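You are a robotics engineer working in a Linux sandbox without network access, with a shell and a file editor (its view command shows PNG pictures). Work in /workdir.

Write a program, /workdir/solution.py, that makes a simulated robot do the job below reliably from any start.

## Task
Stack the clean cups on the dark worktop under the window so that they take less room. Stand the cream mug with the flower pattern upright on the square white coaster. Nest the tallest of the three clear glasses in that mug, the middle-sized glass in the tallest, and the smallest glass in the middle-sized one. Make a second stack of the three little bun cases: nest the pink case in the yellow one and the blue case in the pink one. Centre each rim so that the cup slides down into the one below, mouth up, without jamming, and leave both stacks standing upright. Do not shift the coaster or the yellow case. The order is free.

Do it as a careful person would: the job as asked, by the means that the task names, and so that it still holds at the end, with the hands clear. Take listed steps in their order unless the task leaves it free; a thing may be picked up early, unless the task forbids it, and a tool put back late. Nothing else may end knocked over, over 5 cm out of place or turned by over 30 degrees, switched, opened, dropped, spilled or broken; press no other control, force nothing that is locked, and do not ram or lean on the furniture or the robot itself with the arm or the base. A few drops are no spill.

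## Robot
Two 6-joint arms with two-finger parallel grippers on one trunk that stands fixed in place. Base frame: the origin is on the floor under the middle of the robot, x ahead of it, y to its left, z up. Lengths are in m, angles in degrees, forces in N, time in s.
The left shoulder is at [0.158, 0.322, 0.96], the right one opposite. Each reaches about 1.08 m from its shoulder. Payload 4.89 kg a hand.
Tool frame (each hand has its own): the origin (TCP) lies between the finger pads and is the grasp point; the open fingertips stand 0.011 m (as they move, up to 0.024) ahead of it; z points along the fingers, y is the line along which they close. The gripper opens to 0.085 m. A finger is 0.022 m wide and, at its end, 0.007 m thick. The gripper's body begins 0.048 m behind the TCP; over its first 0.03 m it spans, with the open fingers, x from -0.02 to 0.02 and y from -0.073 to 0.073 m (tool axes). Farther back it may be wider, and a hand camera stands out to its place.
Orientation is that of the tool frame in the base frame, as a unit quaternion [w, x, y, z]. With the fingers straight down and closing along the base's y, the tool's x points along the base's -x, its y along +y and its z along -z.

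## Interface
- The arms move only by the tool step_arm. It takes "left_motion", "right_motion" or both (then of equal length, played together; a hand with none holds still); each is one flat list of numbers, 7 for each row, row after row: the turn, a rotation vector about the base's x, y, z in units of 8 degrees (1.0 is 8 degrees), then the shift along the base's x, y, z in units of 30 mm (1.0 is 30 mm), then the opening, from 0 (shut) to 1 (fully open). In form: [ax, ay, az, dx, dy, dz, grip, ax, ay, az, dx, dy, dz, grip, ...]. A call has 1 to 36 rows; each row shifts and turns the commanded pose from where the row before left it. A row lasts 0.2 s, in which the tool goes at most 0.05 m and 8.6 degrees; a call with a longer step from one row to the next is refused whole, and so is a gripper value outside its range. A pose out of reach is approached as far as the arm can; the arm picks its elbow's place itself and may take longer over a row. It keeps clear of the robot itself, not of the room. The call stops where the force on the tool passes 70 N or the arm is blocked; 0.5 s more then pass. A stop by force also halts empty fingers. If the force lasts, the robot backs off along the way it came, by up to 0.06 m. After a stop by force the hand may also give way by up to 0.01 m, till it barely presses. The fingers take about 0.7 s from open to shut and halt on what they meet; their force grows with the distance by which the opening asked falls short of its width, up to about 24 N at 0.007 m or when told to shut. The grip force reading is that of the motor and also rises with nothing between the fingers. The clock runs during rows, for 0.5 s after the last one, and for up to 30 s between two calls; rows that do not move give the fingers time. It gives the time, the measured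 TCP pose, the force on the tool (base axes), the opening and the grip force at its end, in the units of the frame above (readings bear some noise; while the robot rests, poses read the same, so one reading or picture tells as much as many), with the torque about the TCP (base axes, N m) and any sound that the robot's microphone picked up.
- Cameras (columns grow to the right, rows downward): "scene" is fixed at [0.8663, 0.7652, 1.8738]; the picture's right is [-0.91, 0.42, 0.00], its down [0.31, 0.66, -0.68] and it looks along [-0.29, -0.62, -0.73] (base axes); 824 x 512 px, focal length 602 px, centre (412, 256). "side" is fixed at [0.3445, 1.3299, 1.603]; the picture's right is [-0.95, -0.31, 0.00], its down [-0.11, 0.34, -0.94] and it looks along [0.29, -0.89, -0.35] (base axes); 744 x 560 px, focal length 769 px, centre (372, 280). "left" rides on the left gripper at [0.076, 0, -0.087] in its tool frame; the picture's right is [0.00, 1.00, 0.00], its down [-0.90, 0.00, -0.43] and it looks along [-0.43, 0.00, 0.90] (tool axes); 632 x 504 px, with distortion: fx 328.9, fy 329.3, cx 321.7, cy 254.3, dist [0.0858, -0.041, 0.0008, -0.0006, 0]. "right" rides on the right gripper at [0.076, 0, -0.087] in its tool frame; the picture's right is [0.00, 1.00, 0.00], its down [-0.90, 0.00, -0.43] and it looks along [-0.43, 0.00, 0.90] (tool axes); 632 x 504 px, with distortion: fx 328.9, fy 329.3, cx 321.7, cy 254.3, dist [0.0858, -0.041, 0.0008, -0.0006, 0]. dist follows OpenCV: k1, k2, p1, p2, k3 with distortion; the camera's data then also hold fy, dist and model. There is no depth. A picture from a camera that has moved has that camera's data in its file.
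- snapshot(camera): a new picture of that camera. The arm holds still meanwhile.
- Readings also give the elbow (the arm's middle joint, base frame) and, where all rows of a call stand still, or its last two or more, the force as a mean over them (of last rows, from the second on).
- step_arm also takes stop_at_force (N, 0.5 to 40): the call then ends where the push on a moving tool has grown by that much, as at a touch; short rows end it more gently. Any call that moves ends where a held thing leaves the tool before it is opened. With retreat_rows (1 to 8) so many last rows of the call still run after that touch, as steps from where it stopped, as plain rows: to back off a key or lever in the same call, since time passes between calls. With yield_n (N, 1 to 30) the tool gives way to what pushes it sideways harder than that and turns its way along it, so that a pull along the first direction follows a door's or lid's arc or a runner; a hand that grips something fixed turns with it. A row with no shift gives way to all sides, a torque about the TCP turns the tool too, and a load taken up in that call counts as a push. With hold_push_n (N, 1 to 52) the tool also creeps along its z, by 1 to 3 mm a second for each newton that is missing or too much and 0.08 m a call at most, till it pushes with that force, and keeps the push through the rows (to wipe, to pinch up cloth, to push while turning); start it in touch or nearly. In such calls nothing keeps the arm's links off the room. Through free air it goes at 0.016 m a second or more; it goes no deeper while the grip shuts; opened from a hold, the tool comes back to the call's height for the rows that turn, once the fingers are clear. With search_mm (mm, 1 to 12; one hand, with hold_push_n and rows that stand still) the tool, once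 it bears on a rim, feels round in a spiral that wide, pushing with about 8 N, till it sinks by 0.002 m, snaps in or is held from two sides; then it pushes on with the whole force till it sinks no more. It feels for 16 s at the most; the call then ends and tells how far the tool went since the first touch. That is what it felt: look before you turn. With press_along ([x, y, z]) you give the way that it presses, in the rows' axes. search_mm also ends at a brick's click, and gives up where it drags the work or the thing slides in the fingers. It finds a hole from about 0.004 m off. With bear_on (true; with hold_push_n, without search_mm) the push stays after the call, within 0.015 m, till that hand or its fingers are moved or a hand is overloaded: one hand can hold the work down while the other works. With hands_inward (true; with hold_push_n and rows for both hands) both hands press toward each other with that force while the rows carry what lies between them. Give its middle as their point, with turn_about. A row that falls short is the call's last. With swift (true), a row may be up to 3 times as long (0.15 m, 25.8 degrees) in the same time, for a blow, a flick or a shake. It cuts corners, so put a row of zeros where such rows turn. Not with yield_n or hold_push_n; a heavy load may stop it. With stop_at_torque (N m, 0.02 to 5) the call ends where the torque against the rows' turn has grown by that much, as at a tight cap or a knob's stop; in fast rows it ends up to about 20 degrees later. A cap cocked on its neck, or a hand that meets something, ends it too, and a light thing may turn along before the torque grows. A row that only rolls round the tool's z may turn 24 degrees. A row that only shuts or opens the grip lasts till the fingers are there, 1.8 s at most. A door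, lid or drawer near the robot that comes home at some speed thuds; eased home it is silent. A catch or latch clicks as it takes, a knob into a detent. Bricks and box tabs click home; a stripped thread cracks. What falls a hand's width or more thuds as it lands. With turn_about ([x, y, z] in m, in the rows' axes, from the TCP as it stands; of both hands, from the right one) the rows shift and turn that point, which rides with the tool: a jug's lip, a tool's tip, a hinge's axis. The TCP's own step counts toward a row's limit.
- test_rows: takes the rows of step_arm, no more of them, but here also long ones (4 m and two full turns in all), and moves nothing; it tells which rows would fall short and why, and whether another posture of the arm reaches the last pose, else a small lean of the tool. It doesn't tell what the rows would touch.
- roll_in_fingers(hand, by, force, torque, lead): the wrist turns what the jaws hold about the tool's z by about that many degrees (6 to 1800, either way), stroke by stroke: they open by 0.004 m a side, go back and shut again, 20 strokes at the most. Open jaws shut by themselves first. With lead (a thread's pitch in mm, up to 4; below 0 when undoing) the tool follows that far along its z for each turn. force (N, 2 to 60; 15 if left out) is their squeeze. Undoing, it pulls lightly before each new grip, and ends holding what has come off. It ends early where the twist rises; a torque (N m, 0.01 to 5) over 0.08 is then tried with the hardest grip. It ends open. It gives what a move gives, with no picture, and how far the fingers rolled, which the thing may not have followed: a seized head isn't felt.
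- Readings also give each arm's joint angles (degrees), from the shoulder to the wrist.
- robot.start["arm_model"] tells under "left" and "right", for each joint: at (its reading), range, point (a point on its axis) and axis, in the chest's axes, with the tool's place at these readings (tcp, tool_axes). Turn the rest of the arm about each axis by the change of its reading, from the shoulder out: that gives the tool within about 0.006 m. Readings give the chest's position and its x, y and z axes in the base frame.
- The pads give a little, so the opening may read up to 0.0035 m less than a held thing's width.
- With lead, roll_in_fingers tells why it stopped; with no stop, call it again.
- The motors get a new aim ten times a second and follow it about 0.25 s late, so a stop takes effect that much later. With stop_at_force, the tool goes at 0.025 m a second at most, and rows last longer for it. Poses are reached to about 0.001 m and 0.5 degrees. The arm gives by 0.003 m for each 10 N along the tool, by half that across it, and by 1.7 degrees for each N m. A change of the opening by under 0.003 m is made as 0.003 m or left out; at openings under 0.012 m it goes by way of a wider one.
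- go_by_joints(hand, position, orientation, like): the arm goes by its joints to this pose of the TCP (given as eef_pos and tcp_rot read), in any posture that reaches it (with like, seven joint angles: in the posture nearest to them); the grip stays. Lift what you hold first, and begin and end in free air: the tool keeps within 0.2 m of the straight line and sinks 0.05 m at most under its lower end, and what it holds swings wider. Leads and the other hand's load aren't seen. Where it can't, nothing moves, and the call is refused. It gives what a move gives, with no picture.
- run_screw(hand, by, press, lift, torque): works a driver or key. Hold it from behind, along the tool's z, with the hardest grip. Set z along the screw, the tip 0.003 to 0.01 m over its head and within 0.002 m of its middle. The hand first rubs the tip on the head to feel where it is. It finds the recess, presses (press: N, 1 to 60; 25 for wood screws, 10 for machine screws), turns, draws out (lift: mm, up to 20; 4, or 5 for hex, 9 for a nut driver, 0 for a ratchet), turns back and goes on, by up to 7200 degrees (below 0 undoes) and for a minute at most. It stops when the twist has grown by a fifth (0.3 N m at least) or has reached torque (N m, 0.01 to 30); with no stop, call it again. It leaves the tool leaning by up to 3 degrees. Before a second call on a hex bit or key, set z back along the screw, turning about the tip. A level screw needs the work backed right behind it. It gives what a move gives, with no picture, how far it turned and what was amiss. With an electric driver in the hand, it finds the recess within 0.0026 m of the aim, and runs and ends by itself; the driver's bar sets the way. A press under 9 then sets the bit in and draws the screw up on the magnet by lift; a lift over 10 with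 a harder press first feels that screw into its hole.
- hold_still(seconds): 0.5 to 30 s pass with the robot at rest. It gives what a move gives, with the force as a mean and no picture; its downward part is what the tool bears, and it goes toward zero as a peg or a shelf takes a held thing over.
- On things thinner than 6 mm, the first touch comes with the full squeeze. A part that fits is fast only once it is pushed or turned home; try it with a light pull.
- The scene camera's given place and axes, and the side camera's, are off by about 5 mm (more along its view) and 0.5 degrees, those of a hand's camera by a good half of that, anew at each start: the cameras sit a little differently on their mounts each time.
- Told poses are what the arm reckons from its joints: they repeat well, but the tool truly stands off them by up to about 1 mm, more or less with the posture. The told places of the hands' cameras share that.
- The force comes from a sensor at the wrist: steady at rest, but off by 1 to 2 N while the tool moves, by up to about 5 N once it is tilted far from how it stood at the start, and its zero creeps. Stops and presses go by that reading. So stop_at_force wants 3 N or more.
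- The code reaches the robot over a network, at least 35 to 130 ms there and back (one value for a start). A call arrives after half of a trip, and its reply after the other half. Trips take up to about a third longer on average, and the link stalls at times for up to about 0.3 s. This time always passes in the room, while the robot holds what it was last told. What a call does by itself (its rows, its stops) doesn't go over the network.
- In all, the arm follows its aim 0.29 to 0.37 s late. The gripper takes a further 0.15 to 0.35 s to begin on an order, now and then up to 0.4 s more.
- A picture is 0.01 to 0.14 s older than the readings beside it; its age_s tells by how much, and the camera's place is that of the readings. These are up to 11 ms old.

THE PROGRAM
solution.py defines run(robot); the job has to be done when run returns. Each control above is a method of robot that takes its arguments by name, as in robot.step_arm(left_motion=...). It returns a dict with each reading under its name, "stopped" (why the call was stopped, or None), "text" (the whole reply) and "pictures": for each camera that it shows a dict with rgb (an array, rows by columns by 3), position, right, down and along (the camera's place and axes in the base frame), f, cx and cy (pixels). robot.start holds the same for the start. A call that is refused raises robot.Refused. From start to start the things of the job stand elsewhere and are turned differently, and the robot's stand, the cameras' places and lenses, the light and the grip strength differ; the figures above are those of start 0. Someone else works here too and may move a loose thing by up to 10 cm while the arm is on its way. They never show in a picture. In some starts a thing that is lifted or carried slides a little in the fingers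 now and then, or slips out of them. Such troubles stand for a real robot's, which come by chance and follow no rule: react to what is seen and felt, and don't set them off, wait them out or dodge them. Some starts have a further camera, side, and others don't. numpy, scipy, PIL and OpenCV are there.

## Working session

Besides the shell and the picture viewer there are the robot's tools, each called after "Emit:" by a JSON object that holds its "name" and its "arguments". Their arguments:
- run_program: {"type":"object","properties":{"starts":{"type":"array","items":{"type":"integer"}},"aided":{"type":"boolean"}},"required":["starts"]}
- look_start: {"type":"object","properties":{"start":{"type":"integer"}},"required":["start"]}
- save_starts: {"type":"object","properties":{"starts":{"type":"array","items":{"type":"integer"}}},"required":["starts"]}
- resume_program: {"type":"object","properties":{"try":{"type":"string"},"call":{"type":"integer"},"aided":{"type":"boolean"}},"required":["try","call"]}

Start 0 reads:
time: 0.0
left_eef_pos: [0.4109, 0.5812, 1.2355]
left_tcp_rot: [0.0, 0.0, 1.0, 0.0]
left_contact_force: [0.0, 0.0, 0.0]
left_torque: [0.0, 0.0, 0.0]
left_gripper_width: 0.0853
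left_grip_force: 0.1
left_joint angles: [-45.0, -15.6, 0.0, 89.6, 73.9, 90.0, -45.0]
left_elbow: [-0.016, 0.3341, 1.3689]
right_eef_pos: [0.4189, -0.2227, 1.2875]
right_tcp_rot: [0.0, 0.0, 1.0, 0.0]
right_contact_force: [0.0, 0.0, 0.0]
right_torque: [0.0, 0.0, 0.0]
right_gripper_width: 0.0853
right_grip_force: 0.1
right_joint angles: [9.7, -10.1, 0.0, 77.4, 67.3, 90.0, 9.8]
right_elbow: [-0.0151, -0.4259, 1.378]
chest position: [-0.0, -0.0001, 0.9601]
chest axes: [[1.0, -0.0004, 0.0], [0.0004, 1.0, 0.0], [0.0, 0.0, 1.0]]
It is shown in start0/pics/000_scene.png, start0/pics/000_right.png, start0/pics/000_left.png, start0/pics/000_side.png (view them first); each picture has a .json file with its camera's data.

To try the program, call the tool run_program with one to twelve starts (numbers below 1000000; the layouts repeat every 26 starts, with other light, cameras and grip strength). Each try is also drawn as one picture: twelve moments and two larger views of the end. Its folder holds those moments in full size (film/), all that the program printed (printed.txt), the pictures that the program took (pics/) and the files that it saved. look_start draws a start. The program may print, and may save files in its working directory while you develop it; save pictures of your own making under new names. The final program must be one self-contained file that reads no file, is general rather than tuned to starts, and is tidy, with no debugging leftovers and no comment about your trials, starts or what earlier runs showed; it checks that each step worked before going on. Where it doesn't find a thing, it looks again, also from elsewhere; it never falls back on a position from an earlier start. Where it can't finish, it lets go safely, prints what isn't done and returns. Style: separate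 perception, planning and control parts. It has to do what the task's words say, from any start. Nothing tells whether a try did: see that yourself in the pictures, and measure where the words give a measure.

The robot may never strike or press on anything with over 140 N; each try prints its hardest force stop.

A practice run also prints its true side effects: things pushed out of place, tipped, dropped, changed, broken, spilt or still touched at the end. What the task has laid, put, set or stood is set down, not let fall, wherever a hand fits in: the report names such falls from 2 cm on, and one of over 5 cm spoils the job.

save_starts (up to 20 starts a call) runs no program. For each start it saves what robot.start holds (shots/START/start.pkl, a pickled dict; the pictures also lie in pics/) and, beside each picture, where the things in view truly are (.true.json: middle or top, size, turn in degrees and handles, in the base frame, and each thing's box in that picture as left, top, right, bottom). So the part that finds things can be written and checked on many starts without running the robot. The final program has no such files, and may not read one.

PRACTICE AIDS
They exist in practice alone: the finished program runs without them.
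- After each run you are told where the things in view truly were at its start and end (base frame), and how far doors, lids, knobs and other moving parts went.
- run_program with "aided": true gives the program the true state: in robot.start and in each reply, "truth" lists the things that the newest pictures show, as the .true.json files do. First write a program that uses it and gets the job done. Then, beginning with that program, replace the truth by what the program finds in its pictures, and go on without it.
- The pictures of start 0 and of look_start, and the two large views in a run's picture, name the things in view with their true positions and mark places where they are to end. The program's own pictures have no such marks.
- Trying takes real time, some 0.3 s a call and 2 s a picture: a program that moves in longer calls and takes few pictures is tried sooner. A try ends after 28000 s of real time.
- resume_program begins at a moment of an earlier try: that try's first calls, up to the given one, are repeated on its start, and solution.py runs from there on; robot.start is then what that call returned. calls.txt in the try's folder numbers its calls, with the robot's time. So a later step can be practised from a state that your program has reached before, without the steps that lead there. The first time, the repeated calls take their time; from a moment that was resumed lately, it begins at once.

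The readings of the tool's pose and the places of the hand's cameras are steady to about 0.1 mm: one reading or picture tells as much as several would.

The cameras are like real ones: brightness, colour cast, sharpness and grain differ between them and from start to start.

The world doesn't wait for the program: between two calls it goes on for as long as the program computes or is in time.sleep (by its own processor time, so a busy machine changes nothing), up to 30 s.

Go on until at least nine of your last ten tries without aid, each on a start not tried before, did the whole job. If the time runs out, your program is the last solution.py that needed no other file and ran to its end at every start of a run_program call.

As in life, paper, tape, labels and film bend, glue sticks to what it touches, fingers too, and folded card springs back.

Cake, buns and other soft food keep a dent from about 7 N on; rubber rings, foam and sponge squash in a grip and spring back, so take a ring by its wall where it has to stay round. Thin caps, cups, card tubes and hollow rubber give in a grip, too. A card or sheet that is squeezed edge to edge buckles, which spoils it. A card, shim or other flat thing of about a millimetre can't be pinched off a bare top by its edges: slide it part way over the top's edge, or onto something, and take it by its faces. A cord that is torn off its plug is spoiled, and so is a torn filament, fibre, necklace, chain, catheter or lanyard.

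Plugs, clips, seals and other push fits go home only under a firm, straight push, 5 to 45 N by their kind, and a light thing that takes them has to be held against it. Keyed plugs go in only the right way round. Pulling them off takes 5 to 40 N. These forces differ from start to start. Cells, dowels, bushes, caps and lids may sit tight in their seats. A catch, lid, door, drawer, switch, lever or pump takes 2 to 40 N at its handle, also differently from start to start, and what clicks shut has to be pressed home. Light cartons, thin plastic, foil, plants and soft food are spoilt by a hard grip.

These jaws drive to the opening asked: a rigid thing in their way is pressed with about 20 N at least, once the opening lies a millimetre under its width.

```bash
cd /workdir; ls -laR . | head -50; cat start0/pics/*.json; nproc; free -g; python3 -V; pip list 2>/dev/null
```

```text
.:
total 16
drwxr-xr-x  4 agent agent 4096 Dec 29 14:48 .
drwxr-xr-x 22 root  root  4096 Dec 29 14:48 ..
drwxr-xr-x  2 agent agent 4096 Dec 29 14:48 pics
drwxr-xr-x  3 agent agent 4096 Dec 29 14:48 start0

./pics:
total 8
drwxr-xr-x 2 agent agent 4096 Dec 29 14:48 .
drwxr-xr-x 4 agent agent 4096 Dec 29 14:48 ..

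./start0:
total 12
drwxr-xr-x 3 agent agent 4096 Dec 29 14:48 .
drwxr-xr-x 4 agent agent 4096 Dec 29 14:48 ..
drwxr-xr-x 2 agent agent 4096 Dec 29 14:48 pics

./start0/pics:
total 2328
drwxr-xr-x 2 agent agent   4096 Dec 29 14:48 .
drwxr-xr-x 3 agent agent   4096 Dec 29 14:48 ..
-rw-r--r-- 1 agent agent    274 Jan  1  1970 000_left.json
-rw-r--r-- 1 agent agent 416872 Jan  1  1970 000_left.png
-rw-r--r-- 1 agent agent    274 Jan  1  1970 000_right.json
-rw-r--r-- 1 agent agent 522533 Jan  1  1970 000_right.png
-rw-r--r-- 1 agent agent    196 Jan  1  1970 000_scene.json
-rw-r--r-- 1 agent agent 745643 Jan  1  1970 000_scene.png
-rw-r--r-- 1 agent agent    198 Jan  1  1970 000_side.json
-rw-r--r-- 1 agent agent 663657 Jan  1  1970 000_side.png
{"position": [0.3336, 0.5808, 1.3219], "right": [0.0002, 1.0, -0.0013], "down": [0.9025, 0.0004, 0.4307], "along": [0.4307, -0.0013, -0.9025], "f": 328.9, "cx": 321.7, "cy": 254.3, "fy": 329.3, "dist": [0.0858, -0.041, 0.0008, -0.0006, 0], "model": "radial", "age_s": 0.116}{"position": [0.3429, -0.2233, 1.3726], "right": [0.0012, 1.0, -0.0014], "down": [0.9023, -0.0005, 0.431], "along": [0.431, -0.0018, -0.9023], "f": 328.9, "cx": 321.7, "cy": 254.3, "fy": 329.3, "dist": [0.0858, -0.041, 0.0008, -0.0006, 0], "model": "radial", "age_s": 0.121}{"position": [0.8663, 0.7652, 1.8738], "right": [-0.9062, 0.4229, 0.0], "down": [0.3098, 0.6636, -0.6809], "along": [-0.288, -0.617, -0.7324], "f": 601.5, "cx": 412.0, "cy": 256.0, "age_s": 0.117}{"position": [0.3445, 1.3299, 1.603], "right": [-0.9511, -0.3087, 0.0], "down": [-0.1089, 0.3354, -0.9358], "along": [0.2889, -0.8901, -0.3526], "f": 769.3, "cx": 372.0, "cy": 280.0, "age_s": 0.107}2
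               total        used        free      shared  buff/cache   available
Mem:               3           0           3           0           0           3
Swap:              0           0           0
Python 3.13.15
```

View /workdir/start0/pics/000_scene.png

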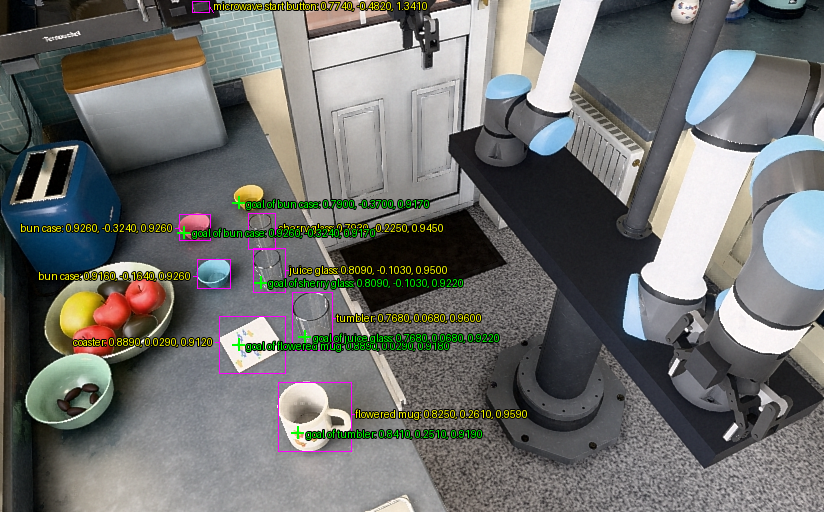

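View /workdir/start0/pics/000_right.png

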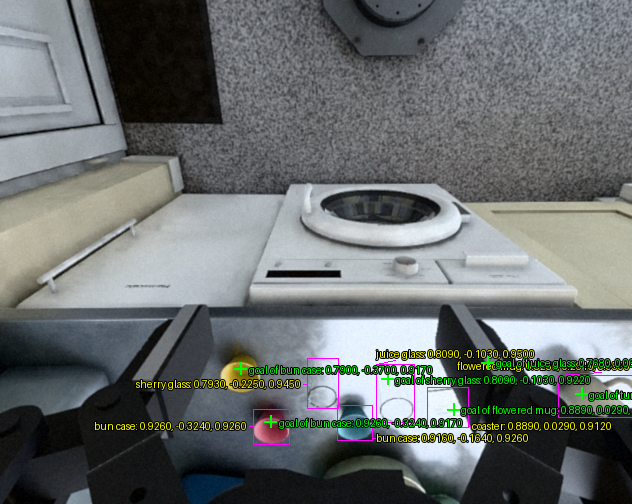

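View /workdir/start0/pics/000_left.png

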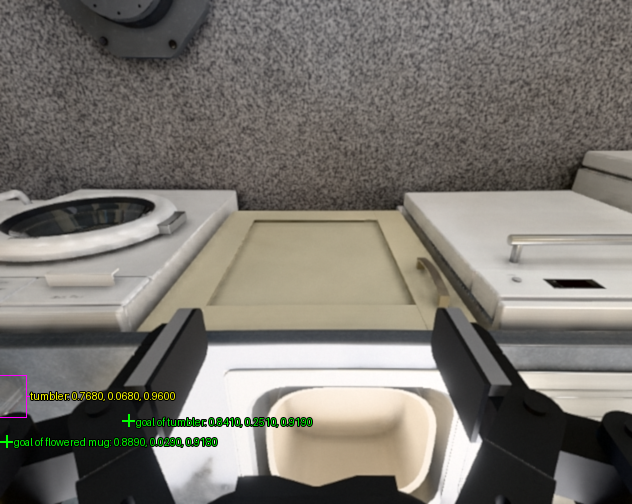

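View /workdir/start0/pics/000_side.png

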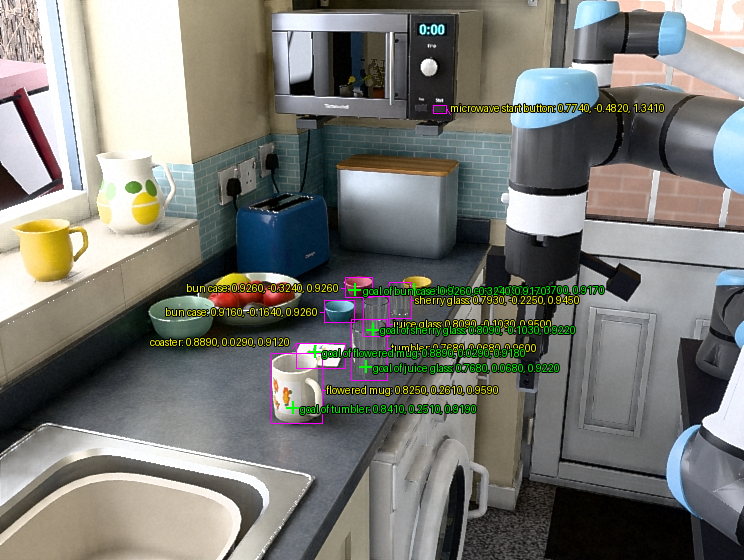

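Emit:
{"name": "save_starts", "arguments": {"starts": [0,1,2,3,4,5,6,7,8,9,10,11,12]}}

```text
shots/0: start.pkl, pics/000_scene.true.json, pics/000_right.true.json, pics/000_left.true.json, pics/000_side.true.json
shots/1: start.pkl, pics/000_scene.true.json, pics/000_right.true.json, pics/000_left.true.json, pics/000_side.true.json
shots/2: start.pkl, pics/000_scene.true.json, pics/000_right.true.json, pics/000_left.true.json, pics/000_side.true.json
shots/3: start.pkl, pics/000_scene.true.json, pics/000_right.true.json, pics/000_left.true.json, pics/000_side.true.json
shots/4: start.pkl, pics/000_scene.true.json, pics/000_right.true.json, pics/000_left.true.json, pics/000_side.true.json
shots/5: start.pkl, pics/000_scene.true.json, pics/000_right.true.json, pics/000_left.true.json, pics/000_side.true.json
shots/6: start.pkl, pics/000_scene.true.json, pics/000_right.true.json, pics/000_left.true.json, pics/000_side.true.json
shots/7: start.pkl, pics/000_scene.true.json, pics/000_right.true.json, pics/000_left.true.json, pics/000_side.true.json
shots/8: start.pkl, pics/000_scene.true.json, pics/000_right.true.json, pics/000_left.true.json, pics/000_side.true.json
shots/9: start.pkl, pics/000_scene.true.json, pics/000_right.true.json, pics/000_left.true.json, pics/000_side.true.json
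shots/10: start.pkl, pics/000_scene.true.json, pics/000_right.true.json, pics/000_left.true.json, pics/000_side.true.json
shots/11: start.pkl, pics/000_scene.true.json, pics/000_right.true.json, pics/000_left.true.json, pics/000_side.true.json
shots/12: start.pkl, pics/000_scene.true.json, pics/000_right.true.json, pics/000_left.true.json, pics/000_side.true.json
```

```bash
cd /workdir; ls -R shots/0 shots/1; cat shots/0/pics/000_scene.true.json; echo; cat shots/0/pics/000_side.true.json; echo; python3 -c "
import pickle
d=pickle.load(open('shots/0/start.pkl','rb'))
for k,v in d.items():
    if k=='pictures':
        for c,p in v.items(): print(c,{a:(b if a!='rgb' else (b.shape,b.dtype)) for a,b in p.items()})
    else: print(k,':',v)
import cv2, scipy, numpy; print(cv2.__version__, scipy.__version__, numpy.__version__)
"
```

```text
shots/0:
pics
start.pkl

shots/0/pics:
000_left.json
000_left.png
000_left.true.json
000_right.json
000_right.png
000_right.true.json
000_scene.json
000_scene.png
000_scene.true.json
000_side.json
000_side.png
000_side.true.json

shots/1:
pics
start.pkl

shots/1/pics:
000_left.json
000_left.png
000_left.true.json
000_right.json
000_right.png
000_right.true.json
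000_scene.json
000_scene.png
000_scene.true.json
000_side.json
000_side.png
000_side.true.json
{"time_s": 0.0, "things": [{"name": "flowered mug", "centre": [0.825, 0.261, 0.959], "size": [0.117, 0.078, 0.098], "yaw": 147.0, "tilt": 0, "foot_top_z": [0.91, 1.008], "handles": [[0.782, 0.289, 0.966]], "box": [278, 382, 351, 451]}, {"name": "coaster", "centre": [0.889, 0.029, 0.912], "size": [0.095, 0.095, 0.005], "yaw": 11.0, "tilt": 0, "foot_top_z": [0.91, 0.915], "box": [219, 316, 285, 373]}, {"name": "tumbler", "centre": [0.768, 0.068, 0.96], "size": [0.068, 0.066, 0.1], "yaw": -144.0, "tilt": 0, "foot_top_z": [0.91, 1.01], "box": [292, 292, 332, 350]}, {"name": "sill mug", "top": [0.841, 0.251, 0.916], "size": [0.051, 0.051], "yaw": 147.0}, {"name": "juice glass", "centre": [0.809, -0.103, 0.95], "size": [0.056, 0.055, 0.08], "yaw": -117.0, "tilt": 0, "foot_top_z": [0.91, 0.99], "box": [253, 248, 285, 292]}, {"name": "tumbler", "top": [0.768, 0.068, 0.919], "size": [0.04, 0.04], "yaw": -144.0}, {"name": "sherry glass", "centre": [0.793, -0.225, 0.945], "size": [0.05, 0.049, 0.07], "yaw": 53.0, "tilt": 0, "foot_top_z": [0.91, 0.98], "box": [248, 213, 275, 249]}, {"name": "juice glass", "top": [0.809, -0.103, 0.919], "size": [0.031, 0.031], "yaw": -117.0}, {"name": "bun case", "centre": [0.926, -0.324, 0.926], "size": [0.068, 0.068, 0.031], "yaw": -143.0, "tilt": 0, "foot_top_z": [0.91, 0.941], "box": [179, 214, 210, 240]}, {"name": "bun case", "top": [0.79, -0.37, 0.914], "size": [0.032, 0.032], "yaw": 60.0}, {"name": "bun case", "centre": [0.916, -0.164, 0.926], "size": [0.068, 0.068, 0.031], "yaw": -143.0, "tilt": 0, "foot_top_z": [0.91, 0.941], "box": [197, 259, 230, 288]}, {"name": "bun case", "top": [0.926, -0.324, 0.914], "size": [0.032, 0.032], "yaw": -143.0}, {"name":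 "microwave start button", "centre": [0.774, -0.482, 1.341], "handles": [[0.774, -0.48, 1.341]], "moves": "slides", "axis": [0.0, -1.0, 0.0], "now": -0.0, "shut_open": [0.0, 0.002], "box": [192, 1, 209, 12]}]}
{"time_s": 0.0, "things": [{"name": "flowered mug", "centre": [0.825, 0.261, 0.959], "size": [0.117, 0.078, 0.098], "yaw": 147.0, "tilt": 0, "foot_top_z": [0.91, 1.008], "handles": [[0.782, 0.289, 0.966]], "box": [271, 353, 322, 423]}, {"name": "coaster", "centre": [0.889, 0.029, 0.912], "size": [0.095, 0.095, 0.005], "yaw": 11.0, "tilt": 0, "foot_top_z": [0.91, 0.915], "box": [296, 343, 345, 368]}, {"name": "tumbler", "centre": [0.768, 0.068, 0.96], "size": [0.068, 0.066, 0.1], "yaw": -144.0, "tilt": 0, "foot_top_z": [0.91, 1.01], "box": [351, 319, 387, 380]}, {"name": "sill mug", "top": [0.841, 0.251, 0.916], "size": [0.051, 0.051], "yaw": 147.0}, {"name": "juice glass", "centre": [0.809, -0.103, 0.95], "size": [0.056, 0.055, 0.08], "yaw": -117.0, "tilt": 0, "foot_top_z": [0.91, 0.99], "box": [363, 296, 389, 336]}, {"name": "tumbler", "top": [0.768, 0.068, 0.919], "size": [0.04, 0.04], "yaw": -144.0}, {"name": "sherry glass", "centre": [0.793, -0.225, 0.945], "size": [0.05, 0.049, 0.07], "yaw": 53.0, "tilt": 0, "foot_top_z": [0.91, 0.98], "box": [389, 282, 411, 318]}, {"name": "juice glass", "top": [0.809, -0.103, 0.919], "size": [0.031, 0.031], "yaw": -117.0}, {"name": "bun case", "centre": [0.926, -0.324, 0.926], "size": [0.068, 0.068, 0.031], "yaw": -143.0, "tilt": 0, "foot_top_z": [0.91, 0.941], "box": [345, 277, 372, 297]}, {"name": "bun case", "top": [0.79, -0.37, 0.914], "size": [0.032, 0.032], "yaw": 60.0}, {"name": "bun case", "centre": [0.916, -0.164, 0.926], "size": [0.068, 0.068, 0.031], "yaw": -143.0, "tilt": 0, "foot_top_z": [0.91, 0.941], "box": [324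, 300, 354, 322]}, {"name": "bun case", "top": [0.926, -0.324, 0.914], "size": [0.032, 0.032], "yaw": -143.0}, {"name": "microwave start button", "centre": [0.774, -0.482, 1.341], "handles": [[0.774, -0.48, 1.341]], "moves": "slides", "axis": [0.0, -1.0, 0.0], "now": -0.0, "shut_open": [0.0, 0.002], "box": [433, 105, 446, 113]}]}
stopped : None
text : time: 0.0
left_eef_pos: [0.4109, 0.5812, 1.2355]
left_tcp_rot: [0.0, 0.0, 1.0, 0.0]
left_contact_force: [0.0, 0.0, 0.0]
left_torque: [0.0, 0.0, 0.0]
left_gripper_width: 0.0853
left_grip_force: 0.1
left_joint angles: [-45.0, -15.6, 0.0, 89.6, 73.9, 90.0, -45.0]
left_elbow: [-0.016, 0.3341, 1.3689]
right_eef_pos: [0.4189, -0.2227, 1.2875]
right_tcp_rot: [0.0, 0.0, 1.0, 0.0]
right_contact_force: [0.0, 0.0, 0.0]
right_torque: [0.0, 0.0, 0.0]
right_gripper_width: 0.0853
right_grip_force: 0.1
right_joint angles: [9.7, -10.1, 0.0, 77.4, 67.3, 90.0, 9.8]
right_elbow: [-0.0151, -0.4259, 1.378]
chest position: [-0.0, -0.0001, 0.9601]
chest axes: [[1.0, -0.0004, 0.0], [0.0004, 1.0, 0.0], [0.0, 0.0, 1.0]]
time : 0.0
left_eef_pos : [0.4109, 0.5812, 1.2355]
left_tcp_rot : [0.0, 0.0, 1.0, 0.0]
left_contact_force : [0.0, 0.0, 0.0]
left_torque : [0.0, 0.0, 0.0]
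left_gripper_width : 0.0853
left_grip_force : 0.1
left_joint angles : [-45.0, -15.6, 0.0, 89.6, 73.9, 90.0, -45.0]
left_elbow : [-0.016, 0.3341, 1.3689]
right_eef_pos : [0.4189, -0.2227, 1.2875]
right_tcp_rot : [0.0, 0.0, 1.0, 0.0]
right_contact_force : [0.0, 0.0, 0.0]
right_torque : [0.0, 0.0, 0.0]
right_gripper_width : 0.0853
right_grip_force : 0.1
right_joint angles : [9.7, -10.1, 0.0, 77.4, 67.3, 90.0, 9.8]
right_elbow : [-0.0151, -0.4259, 1.378]
chest position : [-0.0, -0.0001, 0.9601]
chest axes : [[1.0, -0.0004, 0.0], [0.0004, 1.0, 0.0], [0.0, 0.0, 1.0]]
scene {'position': array([0.8663, 0.7652, 1.8738]), 'right': array([-0.9062,  0.4229,  0.    ]), 'down': array([ 0.3098,  0.6636, -0.6809]), 'along': array([-0.288 , -0.617 , -0.7324]), 'f': 601.5, 'cx': 412.0, 'cy': 256.0, 'age_s': 0.117, 'rgb': ((512, 824, 3), dtype('uint8'))}
right {'position': array([ 0.3429, -0.2233,  1.3726]), 'right': array([ 0.0012,  1.    , -0.0014]), 'down': array([ 9.023e-01, -5.000e-04,  4.310e-01]), 'along': array([ 0.431 , -0.0018, -0.9023]), 'f': 328.9, 'cx': 321.7, 'cy': 254.3, 'fy': 329.3, 'dist': array([ 0.0858, -0.041 ,  0.0008, -0.0006,  0.    ]), 'model': 'radial', 'age_s': 0.121, 'rgb': ((504, 632, 3), dtype('uint8'))}
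left {'position': array([0.3336, 0.5808, 1.3219]), 'right': array([ 2.0e-04,  1.0e+00, -1.3e-03]), 'down': array([9.025e-01, 4.000e-04, 4.307e-01]), 'along': array([ 0.4307, -0.0013, -0.9025]), 'f': 328.9, 'cx': 321.7, 'cy': 254.3, 'fy': 329.3, 'dist': array([ 0.0858, -0.041 ,  0.0008, -0.0006,  0.    ]), 'model': 'radial', 'age_s': 0.116, 'rgb': ((504, 632, 3), dtype('uint8'))}
side {'position': array([0.3445, 1.3299, 1.603 ]), 'right': array([-0.9511, -0.3087,  0.    ]), 'down': array([-0.1089,  0.3354, -0.9358]), 'along': array([ 0.2889, -0.8901, -0.3526]), 'f': 769.3, 'cx': 372.0, 'cy': 280.0, 'age_s': 0.107, 'rgb': ((560, 744, 3), dtype('uint8'))}
arm_model : {'left': {'at': [-45.01, -15.64, 0.0, 89.6, 73.93, 90.02, -44.97], 'range': [[-170.0, 170.0], [-95.0, 112.0], [0.0, 0.0], [2.0, 164.0], [-66.0, 273.0], [-170.0, 170.0], [-175.0, 175.0]], 'point': [[0.06, 0.42, 0.0], [0.1576, 0.3224, 0.0], [0.1576, 0.3224, 0.0], [-0.0161, 0.334, 0.4093], [0.2503, 0.6004, 0.5176], [0.3401, 0.5106, 0.5176], [0.4108, 0.5814, 0.4175]], 'axis': [[0.0, 0.0, -1.0], [-0.7072, 0.707, 0.0], [0.0, 0.0, 0.0], [-0.7072, 0.707, 0.0], [0.7072, -0.707, 0.0], [0.707, 0.7072, -0.0004], [0.0005, 0.0001, 1.0]], 'slides': [False, False, False, False, False, False, False], 'tcp': [0.4107, 0.5813, 0.2755], 'tool_axes': [[-1.0, -0.0007, 0.0005], [-0.0007, 1.0, -0.0001], [-0.0005, -0.0001, -1.0]]}, 'right': {'at': [9.73, -10.09, 0.0, 77.41, 67.32, 90.01, 9.76], 'range': [[-170.0, 170.0], [-95.0, 112.0], [0.0, 0.0], [2.0, 164.0], [-66.0, 273.0], [-170.0, 170.0], [-175.0, 175.0]], 'point': [[0.06, -0.42, 0.0], [0.0367, -0.284, 0.0], [0.0367, -0.284, 0.0], [-0.0146, -0.4257, 0.4184], [0.3419, -0.3645, 0.5696], [0.3205, -0.2394, 0.5696], [0.419, -0.2225, 0.4695]], 'axis': [[0.0, 0.0, 1.0], [-0.1691, 0.9856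, 0.0], [0.0, 0.0, 0.0], [-0.1691, 0.9856, 0.0], [0.1691, -0.9856, 0.0], [-0.9856, -0.1691, 0.0001], [-0.0001, -0.0001, -1.0]], 'slides': [False, False, False, False, False, False, False], 'tcp': [0.419, -0.2225, 0.3275], 'tool_axes': [[-1.0, 0.0004, 0.0001], [0.0004, 1.0, -0.0001], [-0.0001, -0.0001, -1.0]]}}
4.12.0 1.16.1 2.3.5
```

Emit:
{"name": "save_starts", "arguments": {"starts": [13,14,15,16,17,18,19,20,21,22,23,24,25]}}

```text
shots/13: start.pkl, pics/000_scene.true.json, pics/000_right.true.json, pics/000_left.true.json, pics/000_side.true.json
shots/14: start.pkl, pics/000_scene.true.json, pics/000_right.true.json, pics/000_left.true.json, pics/000_side.true.json
shots/15: start.pkl, pics/000_scene.true.json, pics/000_right.true.json, pics/000_left.true.json, pics/000_side.true.json
shots/16: start.pkl, pics/000_scene.true.json, pics/000_right.true.json, pics/000_left.true.json, pics/000_side.true.json
shots/17: start.pkl, pics/000_scene.true.json, pics/000_right.true.json, pics/000_left.true.json, pics/000_side.true.json
shots/18: start.pkl, pics/000_scene.true.json, pics/000_right.true.json, pics/000_left.true.json, pics/000_side.true.json
shots/19: start.pkl, pics/000_scene.true.json, pics/000_right.true.json, pics/000_left.true.json, pics/000_side.true.json
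shots/20: start.pkl, pics/000_scene.true.json, pics/000_right.true.json, pics/000_left.true.json, pics/000_side.true.json
shots/21: start.pkl, pics/000_scene.true.json, pics/000_right.true.json, pics/000_left.true.json, pics/000_side.true.json
shots/22: start.pkl, pics/000_scene.true.json, pics/000_right.true.json, pics/000_left.true.json, pics/000_side.true.json
shots/23: start.pkl, pics/000_scene.true.json, pics/000_right.true.json, pics/000_left.true.json, pics/000_side.true.json
shots/24: start.pkl, pics/000_scene.true.json, pics/000_right.true.json, pics/000_left.true.json, pics/000_side.true.json
shots/25: start.pkl, pics/000_scene.true.json, pics/000_right.true.json, pics/000_left.true.json, pics/000_side.true.json
```

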